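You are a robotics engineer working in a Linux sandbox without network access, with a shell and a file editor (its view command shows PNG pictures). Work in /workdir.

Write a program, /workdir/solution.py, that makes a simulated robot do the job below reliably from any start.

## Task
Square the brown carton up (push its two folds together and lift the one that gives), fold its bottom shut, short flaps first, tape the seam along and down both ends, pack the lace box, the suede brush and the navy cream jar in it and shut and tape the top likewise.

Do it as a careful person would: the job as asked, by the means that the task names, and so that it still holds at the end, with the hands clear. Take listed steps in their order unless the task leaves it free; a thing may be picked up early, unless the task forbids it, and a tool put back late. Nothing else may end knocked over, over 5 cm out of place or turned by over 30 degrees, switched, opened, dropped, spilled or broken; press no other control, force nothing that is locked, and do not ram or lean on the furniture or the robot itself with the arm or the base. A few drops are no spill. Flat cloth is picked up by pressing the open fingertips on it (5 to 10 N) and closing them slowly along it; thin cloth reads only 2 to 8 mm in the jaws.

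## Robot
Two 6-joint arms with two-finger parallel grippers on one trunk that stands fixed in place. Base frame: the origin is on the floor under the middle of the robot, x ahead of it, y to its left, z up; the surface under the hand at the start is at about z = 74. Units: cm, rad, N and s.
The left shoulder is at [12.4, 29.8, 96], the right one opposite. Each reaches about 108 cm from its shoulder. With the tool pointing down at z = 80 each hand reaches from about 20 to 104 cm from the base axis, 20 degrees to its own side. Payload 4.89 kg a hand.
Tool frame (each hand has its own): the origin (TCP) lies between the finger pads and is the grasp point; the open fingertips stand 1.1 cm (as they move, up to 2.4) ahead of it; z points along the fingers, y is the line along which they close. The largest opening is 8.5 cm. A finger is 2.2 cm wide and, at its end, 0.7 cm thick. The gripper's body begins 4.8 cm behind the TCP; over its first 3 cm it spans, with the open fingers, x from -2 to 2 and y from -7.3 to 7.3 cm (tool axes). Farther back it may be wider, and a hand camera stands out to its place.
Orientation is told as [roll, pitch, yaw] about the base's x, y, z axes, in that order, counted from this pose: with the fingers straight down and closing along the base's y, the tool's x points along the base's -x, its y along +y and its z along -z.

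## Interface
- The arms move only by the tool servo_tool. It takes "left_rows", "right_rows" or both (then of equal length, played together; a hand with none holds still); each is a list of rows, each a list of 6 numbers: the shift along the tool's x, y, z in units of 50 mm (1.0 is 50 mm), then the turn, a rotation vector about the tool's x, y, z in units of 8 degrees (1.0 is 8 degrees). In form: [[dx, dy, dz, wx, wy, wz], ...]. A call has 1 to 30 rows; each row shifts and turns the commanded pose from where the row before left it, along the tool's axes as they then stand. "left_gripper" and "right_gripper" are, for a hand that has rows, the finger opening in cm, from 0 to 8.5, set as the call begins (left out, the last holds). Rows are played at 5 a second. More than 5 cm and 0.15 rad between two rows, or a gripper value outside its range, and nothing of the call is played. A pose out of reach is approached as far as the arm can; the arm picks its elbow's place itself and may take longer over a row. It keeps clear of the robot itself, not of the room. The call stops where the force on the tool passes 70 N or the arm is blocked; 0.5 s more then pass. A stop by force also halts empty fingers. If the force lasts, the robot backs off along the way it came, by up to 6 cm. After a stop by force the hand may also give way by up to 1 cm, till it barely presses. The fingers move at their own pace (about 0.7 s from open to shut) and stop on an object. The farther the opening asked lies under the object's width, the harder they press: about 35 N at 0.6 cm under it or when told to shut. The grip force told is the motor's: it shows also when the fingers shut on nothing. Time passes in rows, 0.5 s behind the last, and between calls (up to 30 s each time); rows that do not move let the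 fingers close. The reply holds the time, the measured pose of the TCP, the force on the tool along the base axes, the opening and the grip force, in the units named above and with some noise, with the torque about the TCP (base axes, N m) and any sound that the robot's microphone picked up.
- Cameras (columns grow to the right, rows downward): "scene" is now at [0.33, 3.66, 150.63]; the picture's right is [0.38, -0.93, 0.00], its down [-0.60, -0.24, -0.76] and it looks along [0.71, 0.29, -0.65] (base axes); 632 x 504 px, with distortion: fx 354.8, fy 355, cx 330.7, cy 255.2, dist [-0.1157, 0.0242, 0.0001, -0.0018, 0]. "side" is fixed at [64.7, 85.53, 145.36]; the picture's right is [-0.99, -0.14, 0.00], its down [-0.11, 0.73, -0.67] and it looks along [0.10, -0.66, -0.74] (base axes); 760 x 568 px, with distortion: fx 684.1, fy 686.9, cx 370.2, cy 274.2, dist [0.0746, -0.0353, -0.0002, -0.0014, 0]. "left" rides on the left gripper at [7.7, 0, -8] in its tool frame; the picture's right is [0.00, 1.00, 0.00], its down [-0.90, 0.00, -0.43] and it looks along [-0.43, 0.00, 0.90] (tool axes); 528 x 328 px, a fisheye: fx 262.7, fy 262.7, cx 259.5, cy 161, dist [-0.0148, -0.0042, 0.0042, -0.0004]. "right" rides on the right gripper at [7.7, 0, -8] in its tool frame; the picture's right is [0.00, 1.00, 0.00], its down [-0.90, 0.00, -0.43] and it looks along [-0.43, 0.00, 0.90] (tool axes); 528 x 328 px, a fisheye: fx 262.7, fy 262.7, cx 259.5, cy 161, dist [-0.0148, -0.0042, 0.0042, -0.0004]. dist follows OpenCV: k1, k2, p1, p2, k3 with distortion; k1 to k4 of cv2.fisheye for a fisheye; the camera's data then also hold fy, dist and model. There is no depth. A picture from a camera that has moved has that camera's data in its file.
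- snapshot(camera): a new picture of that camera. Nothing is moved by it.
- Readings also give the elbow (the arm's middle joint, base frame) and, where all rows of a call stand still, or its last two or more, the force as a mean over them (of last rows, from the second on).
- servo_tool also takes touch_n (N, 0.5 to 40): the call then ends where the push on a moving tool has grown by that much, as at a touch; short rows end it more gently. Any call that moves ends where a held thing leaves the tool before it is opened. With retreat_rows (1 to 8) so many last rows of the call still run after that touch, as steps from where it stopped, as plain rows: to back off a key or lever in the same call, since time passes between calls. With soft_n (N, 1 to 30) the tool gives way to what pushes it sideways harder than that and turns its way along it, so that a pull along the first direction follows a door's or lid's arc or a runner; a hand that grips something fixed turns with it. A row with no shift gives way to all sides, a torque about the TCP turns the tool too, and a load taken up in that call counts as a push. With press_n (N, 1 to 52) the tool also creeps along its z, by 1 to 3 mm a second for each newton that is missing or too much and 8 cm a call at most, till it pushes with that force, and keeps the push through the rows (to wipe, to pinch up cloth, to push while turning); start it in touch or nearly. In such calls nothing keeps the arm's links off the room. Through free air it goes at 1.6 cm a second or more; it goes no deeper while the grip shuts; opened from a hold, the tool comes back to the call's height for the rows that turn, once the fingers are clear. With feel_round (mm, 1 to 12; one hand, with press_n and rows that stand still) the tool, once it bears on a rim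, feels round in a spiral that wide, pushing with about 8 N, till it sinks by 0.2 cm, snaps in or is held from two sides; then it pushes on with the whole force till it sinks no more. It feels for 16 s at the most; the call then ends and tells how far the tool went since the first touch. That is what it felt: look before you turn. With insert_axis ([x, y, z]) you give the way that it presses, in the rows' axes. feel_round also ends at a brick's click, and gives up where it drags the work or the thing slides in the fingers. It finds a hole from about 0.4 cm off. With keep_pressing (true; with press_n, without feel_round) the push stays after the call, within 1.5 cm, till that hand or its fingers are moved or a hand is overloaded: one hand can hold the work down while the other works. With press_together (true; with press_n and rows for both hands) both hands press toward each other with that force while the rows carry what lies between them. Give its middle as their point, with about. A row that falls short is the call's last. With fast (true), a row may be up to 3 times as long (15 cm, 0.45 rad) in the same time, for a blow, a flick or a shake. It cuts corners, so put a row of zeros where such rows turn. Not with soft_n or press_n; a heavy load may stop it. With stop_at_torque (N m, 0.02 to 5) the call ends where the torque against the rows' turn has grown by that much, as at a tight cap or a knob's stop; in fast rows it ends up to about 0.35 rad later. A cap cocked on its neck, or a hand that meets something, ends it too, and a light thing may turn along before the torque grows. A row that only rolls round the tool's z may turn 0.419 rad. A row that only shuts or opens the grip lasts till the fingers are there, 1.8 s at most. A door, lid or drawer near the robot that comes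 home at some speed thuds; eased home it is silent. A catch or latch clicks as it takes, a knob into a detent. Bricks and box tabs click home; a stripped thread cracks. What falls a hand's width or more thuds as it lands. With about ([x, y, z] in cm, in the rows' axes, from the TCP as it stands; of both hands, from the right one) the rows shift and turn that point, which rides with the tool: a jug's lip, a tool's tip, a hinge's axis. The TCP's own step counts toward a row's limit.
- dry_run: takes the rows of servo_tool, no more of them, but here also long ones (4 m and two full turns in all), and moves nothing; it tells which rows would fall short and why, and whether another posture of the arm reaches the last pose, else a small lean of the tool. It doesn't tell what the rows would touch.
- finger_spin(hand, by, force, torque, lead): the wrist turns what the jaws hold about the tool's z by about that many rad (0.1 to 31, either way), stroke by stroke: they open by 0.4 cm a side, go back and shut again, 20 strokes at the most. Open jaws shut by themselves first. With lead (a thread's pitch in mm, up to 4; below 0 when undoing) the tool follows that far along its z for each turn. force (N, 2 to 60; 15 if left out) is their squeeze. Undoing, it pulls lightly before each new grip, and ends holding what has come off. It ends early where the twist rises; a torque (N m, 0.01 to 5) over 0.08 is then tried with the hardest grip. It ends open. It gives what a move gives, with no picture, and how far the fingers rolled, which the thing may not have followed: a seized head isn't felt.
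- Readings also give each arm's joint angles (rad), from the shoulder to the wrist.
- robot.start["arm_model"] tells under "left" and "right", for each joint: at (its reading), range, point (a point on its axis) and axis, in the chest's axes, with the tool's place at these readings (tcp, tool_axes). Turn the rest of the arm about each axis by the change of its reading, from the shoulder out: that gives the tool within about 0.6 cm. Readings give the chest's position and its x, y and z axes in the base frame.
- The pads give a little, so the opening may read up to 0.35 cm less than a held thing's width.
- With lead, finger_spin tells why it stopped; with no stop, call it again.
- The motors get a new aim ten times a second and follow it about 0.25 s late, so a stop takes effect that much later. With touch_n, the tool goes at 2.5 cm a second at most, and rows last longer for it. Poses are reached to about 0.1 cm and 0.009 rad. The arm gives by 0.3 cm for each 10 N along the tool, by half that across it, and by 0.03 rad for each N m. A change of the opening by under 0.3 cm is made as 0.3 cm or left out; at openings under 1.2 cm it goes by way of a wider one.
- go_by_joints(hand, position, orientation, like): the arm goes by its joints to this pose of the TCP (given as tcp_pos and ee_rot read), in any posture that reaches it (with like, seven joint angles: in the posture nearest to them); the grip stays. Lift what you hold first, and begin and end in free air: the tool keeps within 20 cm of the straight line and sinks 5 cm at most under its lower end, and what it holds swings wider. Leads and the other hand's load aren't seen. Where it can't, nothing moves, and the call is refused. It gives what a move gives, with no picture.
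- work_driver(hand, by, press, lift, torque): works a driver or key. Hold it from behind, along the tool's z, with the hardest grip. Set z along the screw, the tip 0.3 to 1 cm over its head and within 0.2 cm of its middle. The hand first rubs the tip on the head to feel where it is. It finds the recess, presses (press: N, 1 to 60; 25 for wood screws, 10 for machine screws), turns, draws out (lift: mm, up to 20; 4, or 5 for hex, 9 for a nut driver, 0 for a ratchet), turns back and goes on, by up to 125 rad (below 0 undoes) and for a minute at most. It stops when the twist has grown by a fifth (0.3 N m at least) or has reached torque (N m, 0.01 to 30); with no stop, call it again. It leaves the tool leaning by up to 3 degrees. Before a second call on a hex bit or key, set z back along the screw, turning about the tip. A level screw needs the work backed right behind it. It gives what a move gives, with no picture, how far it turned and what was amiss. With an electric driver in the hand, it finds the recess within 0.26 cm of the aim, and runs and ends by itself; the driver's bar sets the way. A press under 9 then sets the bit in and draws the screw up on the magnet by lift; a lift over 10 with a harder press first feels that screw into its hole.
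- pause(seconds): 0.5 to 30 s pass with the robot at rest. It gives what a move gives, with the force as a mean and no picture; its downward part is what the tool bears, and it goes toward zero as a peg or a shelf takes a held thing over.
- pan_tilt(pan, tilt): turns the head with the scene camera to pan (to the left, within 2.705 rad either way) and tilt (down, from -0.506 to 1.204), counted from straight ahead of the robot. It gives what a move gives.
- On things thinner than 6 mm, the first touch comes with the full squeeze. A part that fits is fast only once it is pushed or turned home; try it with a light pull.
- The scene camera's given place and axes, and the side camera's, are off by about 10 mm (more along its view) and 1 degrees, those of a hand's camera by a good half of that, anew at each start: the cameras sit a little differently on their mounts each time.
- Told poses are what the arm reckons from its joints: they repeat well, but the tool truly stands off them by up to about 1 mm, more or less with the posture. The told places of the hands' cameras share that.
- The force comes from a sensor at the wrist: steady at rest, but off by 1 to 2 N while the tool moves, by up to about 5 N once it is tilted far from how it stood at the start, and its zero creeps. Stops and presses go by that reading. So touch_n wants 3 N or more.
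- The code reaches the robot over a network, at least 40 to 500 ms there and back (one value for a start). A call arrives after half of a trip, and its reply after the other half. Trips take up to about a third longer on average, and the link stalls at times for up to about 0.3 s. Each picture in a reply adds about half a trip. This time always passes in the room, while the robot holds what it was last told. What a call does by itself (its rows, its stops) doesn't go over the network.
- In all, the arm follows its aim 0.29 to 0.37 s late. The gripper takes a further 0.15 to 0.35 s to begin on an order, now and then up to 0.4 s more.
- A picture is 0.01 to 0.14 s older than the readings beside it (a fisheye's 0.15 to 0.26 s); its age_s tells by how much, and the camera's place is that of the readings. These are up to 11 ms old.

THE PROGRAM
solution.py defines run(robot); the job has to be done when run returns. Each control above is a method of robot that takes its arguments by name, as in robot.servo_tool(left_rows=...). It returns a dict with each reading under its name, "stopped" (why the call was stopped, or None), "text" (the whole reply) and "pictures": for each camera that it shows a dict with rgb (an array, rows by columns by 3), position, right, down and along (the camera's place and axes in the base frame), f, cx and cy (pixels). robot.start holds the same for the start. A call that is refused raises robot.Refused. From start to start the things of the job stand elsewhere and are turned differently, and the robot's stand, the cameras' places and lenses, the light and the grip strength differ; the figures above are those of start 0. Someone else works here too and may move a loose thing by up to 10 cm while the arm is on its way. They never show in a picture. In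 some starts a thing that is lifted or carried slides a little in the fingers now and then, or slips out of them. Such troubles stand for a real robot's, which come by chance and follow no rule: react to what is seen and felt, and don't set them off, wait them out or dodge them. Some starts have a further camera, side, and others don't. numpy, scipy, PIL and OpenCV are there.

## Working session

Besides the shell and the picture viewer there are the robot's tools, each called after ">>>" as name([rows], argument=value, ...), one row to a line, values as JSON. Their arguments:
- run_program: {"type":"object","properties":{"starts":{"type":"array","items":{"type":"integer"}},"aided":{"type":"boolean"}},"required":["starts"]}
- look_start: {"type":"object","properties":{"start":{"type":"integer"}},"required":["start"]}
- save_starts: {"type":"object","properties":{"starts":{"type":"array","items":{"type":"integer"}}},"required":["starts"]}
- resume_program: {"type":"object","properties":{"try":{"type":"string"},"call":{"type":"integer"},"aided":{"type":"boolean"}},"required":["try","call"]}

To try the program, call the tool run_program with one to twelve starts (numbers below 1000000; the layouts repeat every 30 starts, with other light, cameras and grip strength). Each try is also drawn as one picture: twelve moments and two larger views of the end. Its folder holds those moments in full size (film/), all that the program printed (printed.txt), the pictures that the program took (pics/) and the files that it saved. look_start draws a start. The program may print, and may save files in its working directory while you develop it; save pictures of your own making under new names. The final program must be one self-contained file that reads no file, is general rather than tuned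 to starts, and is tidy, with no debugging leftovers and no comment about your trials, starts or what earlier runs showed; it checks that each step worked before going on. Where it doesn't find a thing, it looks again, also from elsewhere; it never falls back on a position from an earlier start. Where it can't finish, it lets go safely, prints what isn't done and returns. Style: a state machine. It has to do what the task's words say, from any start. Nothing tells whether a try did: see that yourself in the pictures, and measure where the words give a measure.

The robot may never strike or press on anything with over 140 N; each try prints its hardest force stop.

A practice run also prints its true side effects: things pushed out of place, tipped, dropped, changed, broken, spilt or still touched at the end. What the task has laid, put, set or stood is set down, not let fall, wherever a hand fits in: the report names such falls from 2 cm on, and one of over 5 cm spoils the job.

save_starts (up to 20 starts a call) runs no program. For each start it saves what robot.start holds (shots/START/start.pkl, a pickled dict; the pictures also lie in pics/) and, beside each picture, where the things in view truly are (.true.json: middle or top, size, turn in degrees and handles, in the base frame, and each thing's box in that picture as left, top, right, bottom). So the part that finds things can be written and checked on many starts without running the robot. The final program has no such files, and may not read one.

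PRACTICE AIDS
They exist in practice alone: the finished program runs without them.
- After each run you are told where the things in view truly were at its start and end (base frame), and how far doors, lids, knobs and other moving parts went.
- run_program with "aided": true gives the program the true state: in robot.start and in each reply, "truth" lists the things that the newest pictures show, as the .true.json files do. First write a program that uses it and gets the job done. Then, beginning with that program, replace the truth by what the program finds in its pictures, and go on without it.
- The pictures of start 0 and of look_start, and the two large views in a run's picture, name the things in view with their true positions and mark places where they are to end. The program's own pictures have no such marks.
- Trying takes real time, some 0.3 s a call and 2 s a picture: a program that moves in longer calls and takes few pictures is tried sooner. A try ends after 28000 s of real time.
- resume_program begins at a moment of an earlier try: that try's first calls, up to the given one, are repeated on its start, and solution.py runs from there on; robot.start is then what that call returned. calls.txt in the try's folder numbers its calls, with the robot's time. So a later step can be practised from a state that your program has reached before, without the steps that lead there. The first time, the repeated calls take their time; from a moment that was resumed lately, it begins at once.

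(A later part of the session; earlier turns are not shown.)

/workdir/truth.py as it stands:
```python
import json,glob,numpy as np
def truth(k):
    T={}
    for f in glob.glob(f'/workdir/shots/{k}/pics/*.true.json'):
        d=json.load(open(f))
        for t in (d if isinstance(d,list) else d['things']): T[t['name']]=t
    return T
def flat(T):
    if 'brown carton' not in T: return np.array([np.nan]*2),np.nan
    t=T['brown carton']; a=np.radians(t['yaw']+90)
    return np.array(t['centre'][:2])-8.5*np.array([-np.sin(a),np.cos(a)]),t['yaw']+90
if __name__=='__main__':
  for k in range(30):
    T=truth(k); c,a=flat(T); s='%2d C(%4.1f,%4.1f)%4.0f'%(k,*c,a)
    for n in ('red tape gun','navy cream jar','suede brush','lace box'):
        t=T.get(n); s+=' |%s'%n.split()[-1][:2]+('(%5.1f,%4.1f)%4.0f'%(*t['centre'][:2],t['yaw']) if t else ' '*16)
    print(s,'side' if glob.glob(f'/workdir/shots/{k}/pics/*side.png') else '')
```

```bash
cd /workdir && sed -n 471,960p src/e_job.py
```

```text
        def hands(angle, gap, lift):
            part = angle / 90
            middle = start + (end - start) * part
            middle[2] = TABLE + lift + (start[2] - TABLE) * cos(angle) + (end[2] - TABLE) * sin(angle)
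            turn = rot(EZ, carton.yaw * (1 - part)) @ rot(EY, angle)
            return {hand: two_fingers(hand, middle + turn @ (offset + (0, side * (12.3 + gap), 0)), 32, turn @ rot(EY, -70))
                    for hand, side in SIDE.items()}

        for hand, pose in hands(0, 5, 3).items():
            rig.travel(hand, pose, 6)
        rig.move(**hands(0, 3.5, 0), rest=3)
        zero = {hand: rig.force(hand) for hand in SIDE}

        def squeeze():
            return sum((rig.force(hand) - zero[hand])[1] * side for hand, side in SIDE.items()) / 2

        gap = -0.2
        rig.move(**hands(0, gap, 0), step=0.6, rest=3)
        while squeeze() < 8 and gap > -1.2:
            gap -= max(0.1, (10 - squeeze()) * 0.035)
            rig.move(**hands(0, gap, 0), rest=3)
        if squeeze() < 8:
            rig.move(**hands(0, 4, 0))
            raise Trouble('the carton is not between the hands')
        way = [hands(angle, gap, 1.5) for angle in range(0, 91, 6)]
        rig.move(**{hand: [poses[hand] for poses in way] for hand in SIDE}, step=2.2, rest=3)
        rig.move(**hands(90, gap, -1.2), step=0.3, touch_n=4)
        rig.move(**{hand: [shifted(rig.aim[hand], 0, side * out, up) for out, up in ((1.5, 0), (5, 2))]
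                    for hand, side in SIDE.items()}, step=1)
        self.set_carton(after, x - STANCES[after][3], self.station[1])

    def stand(self):
        """Stands the squared carton on its top flaps."""
        self.sight_carton('squared', 'bottom open')
        if self.stance == 'squared':
            self.tip('bottom open', self.station[0])
        return 'short_flaps'

    def lay_over(self):
        """First half of turning the carton upright."""
        self.sight_carton('bottom shut')
        self.tip('on its side', self.edge + 7)
        return 'set_upright'

    def set_upright(self):
        self.sight_carton('on its side')
        self.tip('top open', self.station[0])
        self.end = 'top'
        return 'pack'

    # ------------------------------------------------------------ flaps

    def rim(self):
        return STANCES[self.end + ' open'][4] + HALF_WALL

    def short_flaps(self):
        """Bends both short flaps far in, so that they spring back to lie flat."""
        rig = self.rig
        carton = self.sight_carton(*(f'{self.end} {flaps}' for flaps in ('open', 'half shut', 'shut')))
        turn = rot(EZ, carton.yaw)
        self.set_carton(self.end + ' half shut', *carton[:3])

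        def pose(hand, angle):
            side = SIDE[hand]
            axes = (turn @ rot(EY, -18 * (hand == 'right')) @ rot(EX, -side * np.interp(angle, [100, 150, 175], [25, 14, 4]))
                    @ rot(EZ, -side * 90) @ DOWN)
            return on_flap(carton.at(2, side * 12.1, self.rim() - 0.4), -side * turn @ EY, angle,
                           np.interp(angle, [90, 150], [5.5, 4.5]), axes)

        for hand in SIDE:
            rig.travel(hand, shifted(pose(hand, -30), 0, SIDE[hand], 2), 0)
        rig.move(**{hand: [pose(hand, angle) for angle in np.linspace(-15, 165, 20)] for hand in SIDE}, step=1.5, rest=3)
        behind = max(np.linalg.norm(rig.pose(hand)[0] - rig.aim[hand][0]) for hand in SIDE)
        for hand, side in SIDE.items():  # the carton may have slid: each flap is drawn on till it resists
            rig.move(**{hand: shifted(rig.aim[hand], *(1.2 * side * turn @ EY))}, step=0.15, touch_n=4)
        rig.move(**{hand: [pose(hand, 145), pose(hand, 125), pose(hand, 100), shifted(pose(hand, 80), 0, 0, 3),
                           shifted(pose(hand, 80), -3, 9 * side, 6)] for hand, side in SIDE.items()}, step=2)
        if behind > 1.2:
            raise Trouble('a short flap does not fold in')
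        return 'long_flaps'

    def long_flaps(self):
        """Folds both long flaps down and leaves the right hand holding them."""
        rig = self.rig
        self.taped = False
        self.release_flaps()
        self.park('right')
        carton = self.sight_carton(self.end + ' half shut', self.end + ' shut')
        turn, rim = rot(EZ, carton.yaw), self.rim()
        self.set_carton(self.end + ' half shut', *carton[:3])

        def hands(angle):
            radius = np.interp(angle, [-15, 15], [7.1, 6.5])
            return {'left': on_flap(carton.at(8.7, 1, rim), -turn @ EX, angle, radius, turn @ FOLDING),
                    'right': on_flap(carton.at(-8.7, 1, rim), turn @ EX, angle, 6.5, turn @ HOLDING)}

        def sweep(*angles):
            return {hand: [hands(angle)[hand] for angle in np.linspace(*angles)] for hand in SIDE}

        rig.travel('right', shifted(hands(-20)['right'], -2, -2, 2), 0)
        rig.travel('left', shifted(hands(-20)['left'], 1, 8, 4), 0)
        rig.move(**hands(-20), step=2, rest=3)
        self.unloaded = rig.force('right')
        if rig.move(**sweep(-15, 65, 11), step=0.5, touch_n=17):
            rig.move(**{hand: shifted(rig.aim[hand], 2.5 * side, 0, 0) for hand, side in SIDE.items()}, step=1)
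            raise Trouble('the long flaps jam', 'short_flaps')
        rig.move(**sweep(72, 88, 3), step=1, rest=2)
        rig.move(right=[fingertip(carton.at(x, y, rim + 0.8), turn @ HOLDING) for x, y in ((-1, 1), (1.8, 1.5))],
                 left=shifted(hands(90)['left'], *(4 * turn @ EY)), step=1.2, rest=3)
        self.hold_flaps()
        self.set_carton(self.end + ' shut', *carton[:3])
        rig.move(left=[shifted(rig.aim['left'], 0, 3, 4), shifted(rig.aim['left'], -2, 12, 8)])
        rig.grip('left', 8.5)
        return 'take_gun'

    def hold_flaps(self):
        self.holding_flaps = True
        self.rig.press('right', -EZ, 12, 3, self.unloaded)

    def release_flaps(self):
        rig = self.rig
        if self.holding_flaps:
            self.holding_flaps = False
            if not self.taped:  # the flaps spring up
                self.carton = self.carton._replace(height=self.rim() + 6)
            rig.move(right=[shifted(rig.aim['right'], 0, 0, 3), shifted(rig.aim['right'], -8, -8, 8)], step=2)

    # ------------------------------------------------------------ tape

    def on_gun(self, gun, pivot):
        """The pose that holds the lying gun, turned about a point of it if the wrist's range asks for that."""
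        for turn in range(25):
            axes = rot(EZ, gun.yaw - turn)
            pose = self.despite_slide((gun.at(*pivot) + axes @ (GUN_GRIP - pivot), axes @ GUN_TOOL))
            if reachable('left', [pose, shifted(pose, -2, 0, 8)]):
                return pose
        raise Trouble('the handle of the tape gun is out of reach')

    def grasp_gun(self, gun):
        rig = self.rig
        self.gun_slide = np.zeros(3), np.eye(3)
        pose = self.on_gun(gun, GUN_GRIP)
        rig.travel('left', shifted(pose, -2, 0, 8), 6)
        fit = refine([self.picture('left')], GUN_SHAPE, np.array(gun[:3]), (0.8, 0.5))
        if fit.support < 0.4 or math.dist(fit[:2], gun[:2]) > 1:
            raise Trouble('the tape gun is no longer where it was')
        if rig.move(left=[shifted(pose, 0, 0, 4), pose], step=0.5, touch_n=10):
            raise Trouble('the fingers meet something beside the handle of the tape gun')
        rig.grip('left', 0)
        if abs(rig.opening('left') - 2.2) > 0.5:
            rig.grip('left', 6)
            raise Trouble('the tape gun is not in the fingers')
        self.gun_home = gun
        rig.held['left'] = Hold(GUN, rig.opening('left'), np.c_[in_hand(GUN_BALLS), GUN_BALLS[:, 3]], None, 6, 5.5)
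        rig.move(left=shifted(pose, 0, 0, 0.6), rest=2)
        self.gun_view = self.picture('left')
        rig.move(left=shifted(pose, 0, 0, 7), step=1.5)

    def watch_gun(self, most=180):
        """Looks how far the gun has slid in the jaws since it was grasped."""
        self.gun_slide = shift, turn = slide(self.gun_view, self.picture('left'), 'red', in_hand(GUN_MARKS))
        balls = np.c_[in_hand(GUN_BALLS) @ turn.T + shift, GUN_BALLS[:, 3]]
        self.rig.held['left'] = self.rig.held['left']._replace(balls=balls)
        if turn[0, 0] < cos(most):
            raise Trouble('the tape gun has turned in the fingers')

    def despite_slide(self, pose):
        shift, turn = self.gun_slide
        return pose[0] - pose[1] @ turn.T @ shift, pose[1] @ turn.T

    def take_gun(self):
        if self.gun_home:
            return 'return_gun'
        self.hold_flaps()
        self.sight_carton(self.end + ' shut')
        self.grasp_gun(self.find(GUN))
        return 'tape'

    def with_gun(self, along, height, lean, aside=0.0):
        """The pose that has the roller's axis at a place over the seam; the gun leans toward the far end."""
        carton = self.carton
        turn = rot(EZ, carton.yaw)
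        nose, flank = turn @ vec(0, -sin(lean), -cos(lean)), -turn @ EX
        axes = np.column_stack([nose, np.cross(flank, nose), flank])
        roller = carton.at(aside, along, carton.height + height)
        return self.despite_slide((roller - axes @ (GUN_ROLLER - GUN_GRIP), axes @ GUN_TOOL))

    def tape(self):
        """Rolls one strip up the right end, along the seam and down the left end, and cuts it."""
        rig, carton = self.rig, self.carton
        seam = rot(EZ, carton.yaw) @ EY
        zeros = {}
        rig.travel('left', self.with_gun(12, 8, 55, 7))
        self.watch_gun(8)
        for along, lean in ((12, 55), (0, 25), (-12, 5)):
            rig.move(left=self.with_gun(along, 7, lean, 7), step=3, rest=4)
            zeros[lean] = rig.force('left')
        rig.move(left=[self.with_gun(-16, 5, -8, 5), self.with_gun(-17.5, 2, -18), self.with_gun(-15.5, -5.5, -20)], step=2.5, rest=4)
        zeros[-20] = rig.force('left')
        rig.sync('left')
        self.watch_gun()

        def roll(direction, stops, reach):
            """Presses the roller on and rolls it through the stops."""
            depth = 0.0
            for along, height, lean in stops:
                pose = self.with_gun(along, height, lean)
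                rig.move(left=shifted(pose, *(depth * direction)), step=1.2, turn=3, rest=3)
                zero = [np.interp(lean, sorted(zeros), [zeros[key][axis] for key in sorted(zeros)]) for axis in range(3)]
                rig.press('left', direction, 7, reach, np.array(zero))
                depth = (rig.aim['left'][0] - pose[0]) @ direction

        rig.heard.clear()
        roll(seam, [(-14.2, height, -20) for height in (-5.5, -3, -0.2)], 3.5)
        rig.move(left=[self.with_gun(*stop) for stop in ((-12.9, 1.2, -18), (-12.3, 2.1, -12), (-11.3, 2.1, 0))], step=1, turn=3)
        roll(-EZ, [(-11, 1.5, 5), (-9, 1.5, 12)], 3)
        if not any('rip' in sound for sound in rig.heard):
            raise Trouble('no tape comes off the roll')
        axes = rig.aim['right'][1]
        rig.move(right=[shifted(rig.aim['right'], -1, -0.5, 1.8), fingertip(carton.at(-5.5, 0, carton.height + 1), axes),
                        fingertip(carton.at(-5.5, 0, carton.height), axes)], step=2, rest=3)
        self.hold_flaps()
        roll(-EZ, [(along, 1.0, np.interp(along, [-11, -4, 11.3], [5, 25, 55])) for along in (-9, -4, 1, 6, 11.3)], 3)
        rig.move(left=[self.with_gun(*stop, 55) for stop in ((12.2, 1.1), (13.3, 0.9), (14, 0.1))], step=1)
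        roll(-seam, [(14, -0.8, 55), (14, -3, 55), (14, -5.5, 55)], 3.5)
        depth = rig.aim['left'][0] - self.with_gun(14, -5.5, 55)[0]
        for lean in (47, 43, 40, 37):
            if not any('snap' in sound for sound in rig.heard):
                rig.move(left=shifted(self.with_gun(14, -5.5, lean), *depth), turn=2, rest=3)
        self.taped = True
        rig.move(left=[self.with_gun(16, -5.5, 42), self.with_gun(19, -2, 38)], step=1.5)
        return 'return_gun'

    def return_gun(self):
        """Lays the gun back and sees that it lies as it did; one that has fallen is brought back step by step."""
        if self.rig.held['left']:
            self.put_back('left')
        if GUN in self.fallen:
            self.park('left')
            self.release_flaps()
        gun, home = self.find(GUN), self.gun_home
        lie, near = self.lies[GUN], math.dist(gun[:2], home[:2]) < 2.5 and abs(wrap(gun.yaw - home.yaw)) < 12
        if lie is not OVERTURNED and lie is not ON_EDGE and near:
            self.gun_home = None
            self.fallen.discard(GUN)
            return 'inspect' if self.taped else 'take_gun' if self.holding_flaps else 'long_flaps'
        if GUN not in self.fallen:
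            self.fallen.add(GUN)
            return 'return_gun'
        for name in ITEMS if self.end == 'bottom' else ():  # the gun may have struck them
            self.recognise(name, [self.latest], self.things[name]._replace(length=24, width=24))
        moved = self.topple_gun() if lie is ON_EDGE else (not near and self.carry_gun()) or self.swing_gun()
        if not (moved or self.pull(GUN)):
            raise Trouble('there is no way to bring the tape gun back')
        return 'return_gun'

    def gun_side(self):
        return -1 if self.lies[GUN] is OVERTURNED else 1

    def room_for_gun(self, gun):
        free = all(part.gap(other) > 0.5 for part in gun_blocks(gun) for other in self.around(GUN))
        return free and gun.at(3)[0] > self.edge + 4

    def clear_way(self, hand, way, opening=4.2):
        return self.rig.clearances(hand, [way], opening, self.around(GUN) + [TABLETOP], 0.5)[0] > 0.2

    def take_handle(self, hand, pose):
        """Grips the handle of the fallen gun, which may rest on something."""
        rig = self.rig
        self.park(OTHER[hand])
        rig.travel(hand, shifted(pose, 0, 0, 8), 4.2)
        if rig.move(**{hand: pose}, step=0.5, touch_n=10):
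            rig.move(**{hand: shifted(rig.aim[hand], 0, 0, 0.5)})
        rig.grip(hand, 0)
        if abs(rig.opening(hand) - 2.2) > 0.5:
            rig.grip(hand, 4.2)
            raise Trouble('the tape gun is not in the fingers')
        self.note_hold(GUN, hand, pose, 5, 10)

    def can_carry(self, gun, side, spin):
        return self.clear_way('left', [shifted(on_handle(gun, side, spin), 0, 0, up) for up in (0, 5, 10)])

    def carry_gun(self):
        """Carries the gun to its place as it lies. Tells whether there is a way."""
        gun, home, side = self.things[GUN], self.gun_home, self.gun_side()
        for spin in (0, 180):
            if self.can_carry(gun, side, spin) and self.can_carry(home, side, spin):
                self.take_handle('left', on_handle(gun, side, spin))
                self.rig.move(left=shifted(self.rig.aim['left'], 0, 0, 10), step=1.5)
                self.put('left', on_handle(home, side, spin), 5, 10, math.inf)
                self.things[GUN] = home
                return True
        return False

    def swing_gun(self):
        """Lifts the gun till it hangs by the end of its handle, and lays it down where it can be carried from."""
        rig, gun, side = self.rig, self.things[GUN], self.gun_side()
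        spots = [gun._replace(x=self.edge + x, y=y, yaw=yaw) for yaw in (0, 25, -25) for x in (4, 10, 16) for y in range(-12, 64, 3)]
        spots = [spot for spot in spots if self.room_for_gun(spot) and self.can_carry(spot, 1, 0)]
        spots.sort(key=lambda spot: math.dist(spot[:2], gun[:2]) + abs(spot.yaw) / 5 + 3 * spot.x)
        for tilt, hand, spin, back in itertools.product((15, 0, 30, -15, -30), SIDE, (0, 180), (0, 8, 16)):
            grip, turn_over = on_handle(gun, side, spin, tilt, -12.5), side < 0 <= tilt
            inward = unit((SHOULDER * (1, SIDE[hand], 1) - grip[0]) * (1, 1, 0))
            up = [grip, shifted(grip, 0, 0, 8), shifted(grip, *(back * inward + 30 * EZ))]
            for spot in spots[:12] if self.clear_way(hand, up) else ():
                down = [on_handle(spot, 1 if turn_over else side, spin + 180 * turn_over, 45, -12.5, angle)
                        for angle in range(80, -1, -10)]
                places, axes, _ = links(hand, np.linspace(*joints(hand, [up[-1], shifted(down[0], 0, 0, 3)], None), 30))
                across, hanging = list(zip(places, axes)), places - 20 * EZ
                if self.clear_way(hand, across + down) and min(block.distance(hanging).min() for block in self.around(GUN)) > 4:
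                    self.take_handle(hand, grip)
                    rig.move(**{hand: up[1:] + across + down[:-1]}, step=2)
                    rig.move(**{hand: shifted(down[-1], 0, 0, -0.3)}, step=0.5, touch_n=8)
                    rig.held[hand], self.things[GUN] = None, spot
                    rig.grip(hand, 5)
                    rig.move(**{hand: shifted(down[-1], 0, 0, 8)}, step=2)
                    return True
        return False

    def topple_gun(self):
        """Tips the gun over by its roll where it stands on its edge. Tells whether there is a way."""
        rig, gun = self.rig, self.things[GUN]
        for tilt, hand, side, spin in itertools.product((0, 20, -20, 40, -40), SIDE, (1, -1), (0, 180)):
            turns = [rot(EX, -side * angle) for angle in range(0, 51, 10)]
            tips = [(gun.at(*vec(3.5, 2.7 * side, 0) + turn @ vec(0, -2.7 * side, 8.3)),
                     rot(EZ, gun.yaw) @ turn @ rot(EY, tilt) @ rot(EZ, spin) @ DOWN) for turn in turns]
            above, away = backed(tips[0], 7), backed(tips[-1], 7)
            landing = Block(*gun.at(0, 8 * side)[:2], gun.yaw, *GUN_LIE.size)
            room = landing.at(3)[0] > self.edge + 6 and all(part.gap(self.carton) > 0 for part in gun_blocks(landing))
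            if room and self.clear_way(hand, [above, *tips, away], 8.5):
                self.park(OTHER[hand])
                rig.travel(hand, above, 8.5)
                if rig.move(**{hand: tips[0]}, step=0.5, touch_n=10):
                    raise Trouble('the fingers meet something beside the roll of tape')
                rig.grip(hand, 5.6)
                rig.move(**{hand: tips[1:]}, step=1)
                self.things[GUN] = landing
                rig.move(**{hand: away}, step=1, grip={hand: 8.5})
                return True
        return False

    def inspect(self):
        """Checks that the flaps stay shut and that the strip lies along the seam and down both ends."""
        self.release_flaps()
        carton = self.sight_carton(self.end + ' shut')
        views = [self.view]
        for hand, side in SIDE.items():
            views.append(self.look(hand, carton.at(0, 9 * side, carton.height), 27, 90 * side + carton.yaw, 42))
            self.park(hand)
        parts = [('seam', views, [carton.at(x, y, carton.height) for x in (-0.9, 0.9) for y in np.arange(-11.5, 11.6, 0.5)])]
        parts += [(hand + ' end', [view], [carton.at(0, 12.3 * side, carton.height - down) for down in np.arange(0.5, 3.6, 0.25)])
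                  for (hand, side), view in zip(SIDE.items(), views[1:])]
        for part, sights, points in parts:
            taped = np.max([np.prod(view.sample(view.likeness('orange'), np.array(points)), axis=0) for view in sights], axis=0)
            if np.mean(taped > 0.35) < 0.85:
                raise Trouble(f'there is no tape on the {part}', 'long_flaps')
        self.done |= {f'fold the {self.end} shut', f'tape the {self.end}'}
        return 'lay_over' if self.end == 'bottom' else 'finish'

    # ------------------------------------------------------------ packing

    def slot(self, name):
        x, y, _ = self.carton.at(*ITEMS[name].slot)
        return self.things[name]._replace(x=x, y=y, yaw=self.carton.yaw)

    def crowds(self, name, other):
        """Whether an item takes up the slot of another or the room that the fingers need there."""
        block, slot = self.things[name], self.slot(other)
        return name != other and (block.gap(slot) < -1.5 or not self.grasps(slot, ['left'], [ITEMS[other].tilt], [block], -0.3))

    def in_the_way(self, name):
        """Whether an item in the carton hinders a short flap or an item that is still to be packed."""
        block, carton = self.things[name], self.carton
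        if block.length < 5:
            block = block._replace(yaw=carton.yaw)
        across = np.abs((block.corners() - carton[:2]) @ rot(EZ, carton.yaw)[:2, 1]).max()
        swing = math.sqrt(FLAP ** 2 - (self.rim() - 1.2 - block.height) ** 2)
        return across + swing > 11.8 or any(self.crowds(name, other) for other in ITEMS if other not in self.packed)

    def set_in(self, name, grasp):
        self.packed.discard(name)
        self.pick(name, grasp)
        slot, item = self.slot(name), ITEMS[name]
        pose = on_item(slot, item.spin, item.tilt, self.base(slot))
        self.put('left', pose, self.rig.held['left'].width + 1.1, self.headroom(slot))
        self.things[name] = slot
        self.packed.add(name)
        self.rig.grip('left', 8.5)

    def pack(self):
        """Sees how the things in the carton lie, and sets the next item down in its slot."""
        self.park('right')
        carton = self.sight_carton('top open')
        for name in [name for name in ITEMS if self.inside(self.things[name])]:
            if not (self.recognise(name, [self.view], carton) or name in self.packed):
                self.find(name)
        waiting = [name for name in ITEMS
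                   if name not in self.settled and (name not in self.packed or self.in_the_way(name))]
        if not waiting:
            self.done |= {'pack the ' + name for name in ITEMS}
            return 'short_flaps'
        name = min(waiting, key=lambda name: any(self.crowds(other, name) for other in ITEMS))
        block = self.find(name)
        inside, grasps = self.inside(block), self.packing_grasps(name, block)
        self.visits[name] += inside
        hopeful = not inside or self.visits[name] <= MOST_REPACKS
        if hopeful and grasps:
            self.set_in(name, grasps[0])
        elif not (hopeful and (not inside or self.in_the_way(name)) and (self.relocate(name) or self.pull(name))):
            if not inside:
                raise Trouble(f'there is no way to take the {name}')
            print(f'pack: the {name} stays as it lies in the carton')
            self.packed.add(name)
            self.settled.add(name)
        return 'pack'

    def finish(self):
        """Lets go of everything and takes both hands away."""
        self.release_flaps()
        for hand in SIDE:
            if self.rig.held[hand]:
                self.put_back(hand)
            self.park(hand)

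    # ------------------------------------------------------------ when something goes wrong

    def draw_back(self, hand):
        """Lifts a hand off the things on the table."""
        rig = self.rig
        rig.sync(hand)
        things = self.obstacles()[len(self.furniture):]
        for _ in range(8 if things else 0):
            steps = [shifted(rig.aim[hand], -back, 0, up) for back, up in ((0, 3), (2, 2), (3, 0))]
            steps = [step for step in steps if reachable(hand, [step], 0)]
            if not steps or rig.clearance(hand, joints(hand, [rig.aim[hand]], None), rig.balls(hand), things)[0] > 1.5:
                break
            rig.move(**{hand: steps[0]}, step=1.5)

    def recover(self):
        """Takes the hands clear, but for one that holds the flaps, and puts back what they still hold."""
        rig = self.rig
        for hand in filter(rig.lost, SIDE):
            name, rig.held[hand] = rig.held[hand].name, None
            x, y, _ = rig.pose(hand)[0] + (12 * (name == GUN), 0, 0)
            self.things[name] = self.things[name]._replace(x=x, y=y)
            self.fallen |= {GUN, *ITEMS} if name == GUN else {name}
        for hand in ['left'] if self.holding_flaps else SIDE:
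            self.draw_back(hand)
        for hand in SIDE:
            if rig.held[hand]:
                self.put_back(hand)
        if not self.holding_flaps:
            try:
                self.park('right')
            except Trouble:
                self.park('left')
                self.park('right')


Grasp = namedtuple('Grasp', 'hand spin tilt opening')
STEPS = ['square the carton up', 'fold the bottom shut', 'tape the bottom', *('pack the ' + name for name in ITEMS),
         'fold the top shut', 'tape the top']
AFTER_TROUBLE = {'tape': 'take_gun'}
MOST_TROUBLES, MOST_VISITS, MOST_REPACKS = 8, 24, 5


def work(job, state):
    """Runs the states, with a recovery after each trouble, till the job is done or has to be given up."""
    troubles, troubled = Counter(), False
    while state:
        job.visits[state] += 1
        try:
            if troubled:
                job.recover()
            troubled, state = False, getattr(job, state)()
        except Trouble as trouble:
            print(f'{state}: {trouble}')
            troubles[state] += 1
            troubled, state = True, trouble.then or AFTER_TROUBLE.get(state, state)
        if state and (troubles[state] >= MOST_TROUBLES or job.visits[state] >= MOST_VISITS):
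            state = None if state == 'finish' else 'finish'
    missing = [step for step in STEPS if step not in job.done]
    print('Not done: ' + ', '.join(missing) if missing else 'All done.')


def run(robot):
    work(Job(robot), 'survey')
```

```bash
cd /workdir && cp -r src old/src_060 && awk 'length > 120 {print FILENAME":"FNR": "length}' src/a_geometry.py src/b_robot.py src/c_vision.py src/d_things.py src/e_job.py; cat ed.py; cat src/dev.py; sleep 420; grep -v "^   " tmp/mock_all.txt | tail -40
```

```text
src/b_robot.py:64: 125
src/d_things.py:66: 122
src/d_things.py:70: 127
src/d_things.py:73: 121
src/d_things.py:76: 127
src/d_things.py:85: 121
src/d_things.py:130: 126
src/e_job.py:168: 125
src/e_job.py:225: 128
src/e_job.py:237: 122
src/e_job.py:357: 131
src/e_job.py:434: 125
src/e_job.py:436: 123
src/e_job.py:438: 122
src/e_job.py:469: 135
src/e_job.py:477: 124
src/e_job.py:536: 125
src/e_job.py:543: 121
src/e_job.py:669: 134
src/e_job.py:680: 121
src/e_job.py:686: 129
src/e_job.py:691: 121
src/e_job.py:769: 133
src/e_job.py:781: 128
src/e_job.py:821: 125
src/e_job.py:822: 130
src/e_job.py:825: 128
src/e_job.py:840: 128
A,B,C,D,J=('/workdir/src/'+n+'.py' for n in ('a_geometry','b_robot','c_vision','d_things','e_job'))
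def sub(f,a,b):
    s=open(f).read(); assert s.count(a)==1,(f,a,s.count(a)); open(f,'w').write(s.replace(a,b))
def between(f,a,b,new):
    s=open(f).read(); assert s.count(a)==1,(f,a,s.count(a)); i=s.index(a); j=s.index(b,i) if b else len(s); open(f,'w').write(s[:i]+new+s[j:])


# ================= dev hooks
import builtins, pickle, os, sys, json, time, traceback
_LOG = open('log.txt', 'w'); _TR = open('trace.txt', 'w')
def print(*a):
    builtins.print(*a, file=_LOG); _LOG.flush(); builtins.print('##', *a, file=_TR); _TR.flush()
def note(*a):
    builtins.print('   #', *a, file=_TR); _TR.flush()
np.set_printoptions(precision=2, suppress=True, linewidth=200)
STATES = globals().get('STATES') or 'survey align gather square stand short_flaps long_flaps take_gun tape return_gun inspect lay_over set_upright pack finish'.split()
CFG = json.load(open('/workdir/tmp/cfg.json'))
def _f(v, n=1): return '(' + ','.join('%.*f' % (n, x) for x in v) + ')'
class Spy:
    def __init__(s, robot, n=0):
        s.r = robot; s.start = robot.start; s.Refused = robot.Refused; s.n = n; s.last = robot.start; s.truth = {}; s.shots = open('shots.pkl', 'wb'); s.state = ''
    def brief(s):
        out = []
        for k, t in s.truth.items():
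            if 'now' in t: out.append(''.join(w[0] for w in k.split()[2:]) + '%.0f' % t['now'])
        return ' '.join(sorted(out))
    def __getattr__(s, name):
        f = getattr(s.r, name)
        def call(**kw):
            st = [fr for fr in traceback.extract_stack()[:-1] if fr.name not in ('play', 'move', 'work', 'run', 'wrapped') and 'solution' in fr.filename]
            who = '>'.join('%s:%d' % (fr.name, fr.lineno) for fr in st[-3:])
            rep = f(**kw); s.n += 1
            tr = rep.get('truth')
            if tr:
                if isinstance(tr, dict): tr = tr.get('things', tr)
                for t in tr: s.truth[t['name']] = t
            if name == 'snapshot':
                h = kw['camera']; p = dict(rep['pictures'][h]); p['rgb'] = cv2.imencode('.png', np.asarray(p['rgb']))[1]
                pickle.dump(dict(pic=p, hand=h, n=s.n, truth=tr, state=s.state, who=who, **({'p': s.last[h + '_tcp_pos'], 'rot': s.last[h + '_ee_rot'], 'o': s.last[h + '_opening']} if h in SIDE else {})), s.shots); s.shots.flush()
                builtins.print(s.n, who, 'PIC', h, s.brief(), *['%s%s%.0f/%s' % (t['name'].split()[-1], _f(t.get('centre', t.get('top'))), t['yaw'], t.get('tilt', '')) for t in tr or [] if t['name'] in (*ITEMS, 'red tape gun', 'brown carton inside')], file=_TR)
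            else:
                s.last = rep
                hs = [h for h in SIDE if h + '_rows' in kw]; hs += [h for h in SIDE if h not in hs and np.linalg.norm(rep[h + '_contact_force']) > 4]
                txt = ' '.join('%s%s F%s o%.1f' % (h[0].upper(), _f(rep[h + '_tcp_pos']), _f(rep[h + '_contact_force']), rep[h + '_opening']) for h in hs)
                extra = [l for l in rep['text'].split('\n') if 'heard' in l or 'as far as' in l or 'left the' in l]
                builtins.print(s.n, 't%.0f' % rep.get('clock', 0), who, len(kw.get(hs[0] + '_rows', [])) if hs else name, txt, ('STOP ' + str(rep['stopped'])[:70]) if rep['stopped'] else '', *extra, file=_TR)
            _TR.flush()
            return rep
        return call
def _dump(job, state, spy):
    d = {k: v for k, v in job.__dict__.items() if k not in ('rig', 'view', 'gun_view', 'latest') and not callable(v)}
    def plain(v):
        if isinstance(v, Block): return ('Block', tuple(v))
        if isinstance(v, dict) and not isinstance(v, Counter): return {k: plain(x) for k, x in v.items()}
        if isinstance(v, list): return [plain(x) for x in v]
        if isinstance(v, tuple) and hasattr(v, '_fields'): return (type(v).__name__, tuple(map(plain, v)))
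        return v
    pickle.dump((state, plain(d), job.rig.aim, plain(job.rig.held), {k: v for k, v in spy.last.items() if k not in ('pictures', 'truth')}), open('job_%d.pkl' % spy.n, 'wb'))
def _load(v):
    if isinstance(v, tuple) and len(v) == 2 and isinstance(v[0], str) and v[0] in globals() and isinstance(v[1], tuple): return globals()[v[0]](*map(_load, v[1]))
    if isinstance(v, dict) and not isinstance(v, Counter): return {k: _load(x) for k, x in v.items()}
    if isinstance(v, list): return [_load(x) for x in v]
    return v
class _Stop(Exception): pass
def run(robot):
    resumed = bool(CFG['try']) and robot.start['clock'] > 0
    spy = Spy(robot, CFG['call'] if resumed else 0)
    state = 'survey'
    if resumed:
        state, d, aim, load, last = pickle.load(open('/workdir/runs/%s/job_%d.pkl' % (CFG['try'], CFG['call']), 'rb'))
        spy.start = spy.last = last
    job = Job(spy)
    if resumed:
        job.__dict__.update(_load(d)); job.lies = {n: GUN_LIE if n == GUN else ITEMS[n].lies[0] for n in job.things}; job.rig.held = _load(load); job.rig.aim = aim; state = CFG.get('state') or state
    for name in STATES:
        def wrapped(fn=getattr(job, name), name=name):
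            _dump(job, name, spy); spy.state = name
            print('[%d t%.0f cpu%.0f] %s' % (spy.n, spy.last.get('clock', 0), time.process_time(), name), job.stance, _f(job.carton[:3]) if job.carton else '', spy.brief())
            if name + ':' + job.end == CFG.get('stop') or name == CFG.get('stop'): raise _Stop
            return fn()
        setattr(job, name, wrapped)
    try:
        work(job, state)
    except _Stop:
        pass
    except Exception:
        print(traceback.format_exc())
    print('[%d t%.0f] end' % (spy.n, spy.last.get('clock', 0)), spy.brief())
0 E 58.7 st [69.2 32. ] ali ali rel(jar)[85.2 14.   0. ][1s] rel(box)-[0s] pul(box)[90.2 20.8 95. ][3s] squ squ sta sho lon tak tap ret ins lay set pac pac pac pac sho lon tak tap ret ins fin calls 242 rows 2570 32s
1 E 63.7 st [74.2 27.7] ali ali rel(jar)[70.7 -2.   0. ][1s] rel(box)-[0s] pul(box)[91.   5.7 54. ][3s] rel(box)[88.7 10.  90. ][1s] squ squ sta sho lon tak tap ret ins lay set pac pac pac pac sho lon tak tap ret ins fin calls 255 rows 2692 20s
2 E 63.7 st [74.2 27.7] ali ali rel(jar)[70.7 -2.   0. ][1s] rel(brush)[82.7  0.   0. ][0s] rel(box)-[0s] pul(box)[ 90.2   4.1 -88. ][3s] rel(box)[88.7 10.  90. ][2s] squ squ sta sho lon tak tap ret ins lay set pac pac pac pac sho lon tak tap ret ins fin calls 267 rows 2820 22s
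3 E 63.7 st [74.2 27.7] ali ali rel(jar)[90.2 10.   0. ][2s] rel(box)[91.7 18.   0. ][3s] squ squ sta sho lon tak tap ret ins lay set pac pac pac pac sho lon tak tap ret ins fin calls 246 rows 2710 19s
4 E 63.7 st [74.2 27.7] ali ali rel(jar)[70.7 -2.   0. ][1s] rel(box)[90.2 12.  90. ][0s] squ squ sta sho lon tak tap ret ins lay set pac pac pac pac sho lon tak tap ret ins fin calls 245 rows 2631 21s
5 E 63.7 st [74.2 27.7] ali ali rel(jar)[70.7 -2.   0. ][1s] rel(box)[91.7 16.  30. ][4s] squ squ sta sho lon tak tap ret ins lay set pac pac pac pac sho lon tak tap ret ins fin calls 249 rows 2733 24s
6 E 58.7 st [69.2 30. ] ali ali rel(jar)[65.7 -2.   0. ][1s] rel(box)[ 89.7   8.  120. ][2s] squ squ sta sho lon tak tap ret ins lay set pac pac pac pac sho lon tak tap ret ins fin calls 242 rows 2623 16s
7 E 68.7 st [79.2 22.4] ali ali rel(jar)[98.2 24.   0. ][2s] rel(brush)[75.7 -6.  60. ][1s] rel(box)-[0s] pul(box)[  95.4    7.5 -177. ][3s] rel(box)[93.7 38.  90. ][4s] squ squ sta sho lon tak tap ret ins lay set pac pac pac pac sho lon tak tap ret ins fin calls 273 rows 3027 35s
8 E 63.7 st [74.2 27.7] ali ali rel(brush)[82.7  2.   0. ][1s] rel(box)[88.7 12.  90. ][1s] squ squ sta sho lon tak tap ret ins lay set pac pac pac pac sho lon tak tap ret ins fin calls 244 rows 2647 20s
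9 E 68.7 st [79.2 22.4] ali ali rel(jar)[98.2 24.   0. ][2s] rel(brush)[75.7 -6.  60. ][2s] rel(box)[93.7 38.  90. ][4s] squ squ sta sho lon tak tap ret ins lay set pac pac pac pac sho lon tak tap ret ins fin calls 264 rows 3019 34s
10 E 63.7 st [74.2 27.7] ali ali rel(jar)[70.7 -2.   0. ][1s] rel(box)[88.7 10.  90. ][1s] squ squ sta sho lon tak tap ret ins lay set pac pac pac pac sho lon tak tap ret ins fin calls 245 rows 2637 19s
11 E 58.7 st [69.2 32. ] ali ali rel(jar)[74.7  4.   0. ][1s] rel(box)-[0s] pul(box)[  90.5   11.8 -124. ][2s] squ squ sta sho lon tak tap ret ins lay set pac pac pac pac sho lon tak tap ret ins fin calls 242 rows 2620 31s
12 
```

```bash
cd /workdir && sleep 400; grep -v "^   " tmp/mock_all.txt | tail -19 | cut -c1-60,200-400; grep -c "calls" tmp/mock_all.txt; grep -i -E "not done|trouble|error" tmp/mock_all.txt | head; pgrep -f mock.py
```

```text
11 E 58.7 st [69.2 32. ] ali ali rel(jar)[74.7  4.   0. ][1scalls 242 rows 2620 31s
12 E 63.7 st [74.2 27.7] ali ali rel(jar)[91.7  8.   0. ][2set ins fin calls 259 rows 2793 41s
13 E 58.7 st [69.2 32. ] ali ali rel(jar)[74.7  8.   0. ][1s10 40s
14 E 58.7 st [69.2 32. ] ali ali rel(jar)[85.2 18.   0. ][2s
15 E 58.7 st [69.2 30. ] ali ali rel(jar)[67.2  0.   0. ][1s38s
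16 E 63.7 st [74.2 27.7] ali ali rel(jar)[91.7 20.   0. ][2s29s
17 E 58.7 st [69.2 32. ] ali rel(jar)-[2s] pul(jar)[  63.8   pac sho lon tak tap ret ins fin calls 253 rows 2743 47s
18 E 63.7 st [74.2 27.7] ali ali rel(jar)[90.2 10.   0. ][2set ins fin calls 257 rows 2788 23s
19 E 63.7 st [74.2 27.7] ali ali rel(jar)[70.7 -2.   0. ][1s19s
20 E 63.7 st [74.2 27.7] ali ali rel(jar)[79.7  4.   0. ][1set ins fin calls 256 rows 2761 19s
21 E 58.7 st [69.2 32. ] ali ali rel(jar)[85.2 12.   0. ][2s44s
22 E 63.7 st [74.2 27.7] ali ali rel(jar)[88.7  4.   0. ][2st ins lay set pac pac pac pac sho lon tak tap ret ins fin calls 269 rows 2860 26s
23 E 58.7 st [69.2 32. ] ali ali rel(jar)[74.7  4.   0. ][1sls 241 rows 2591 31s
24 E 58.7 st [69.2 30. ] ali ali rel(jar)[65.7 -2.   0. ][1s31 18s
25 E 63.7 st [74.2 27.7] ali rel(jar)[99.2 36.   0. ][2s] allls 247 rows 2713 26s
26 E 58.7 st [69.2 30. ] ali ali rel(brush)[85.2  0.  90. ][alls 245 rows 2712 21s
27 E 63.7 st [74.2 27.7] ali rel(jar)[99.2 30.   0. ][2s] al720 17s
28 E 58.7 st [69.2 30. ] ali ali rel(box)[ 86.7   8.  150. ]
29 E 63.7 st [74.2 27.7] ali ali rel(brush)[85.7  4.  30. ][sho lon tak tap ret ins fin calls 260 rows 2845 27s
30
```

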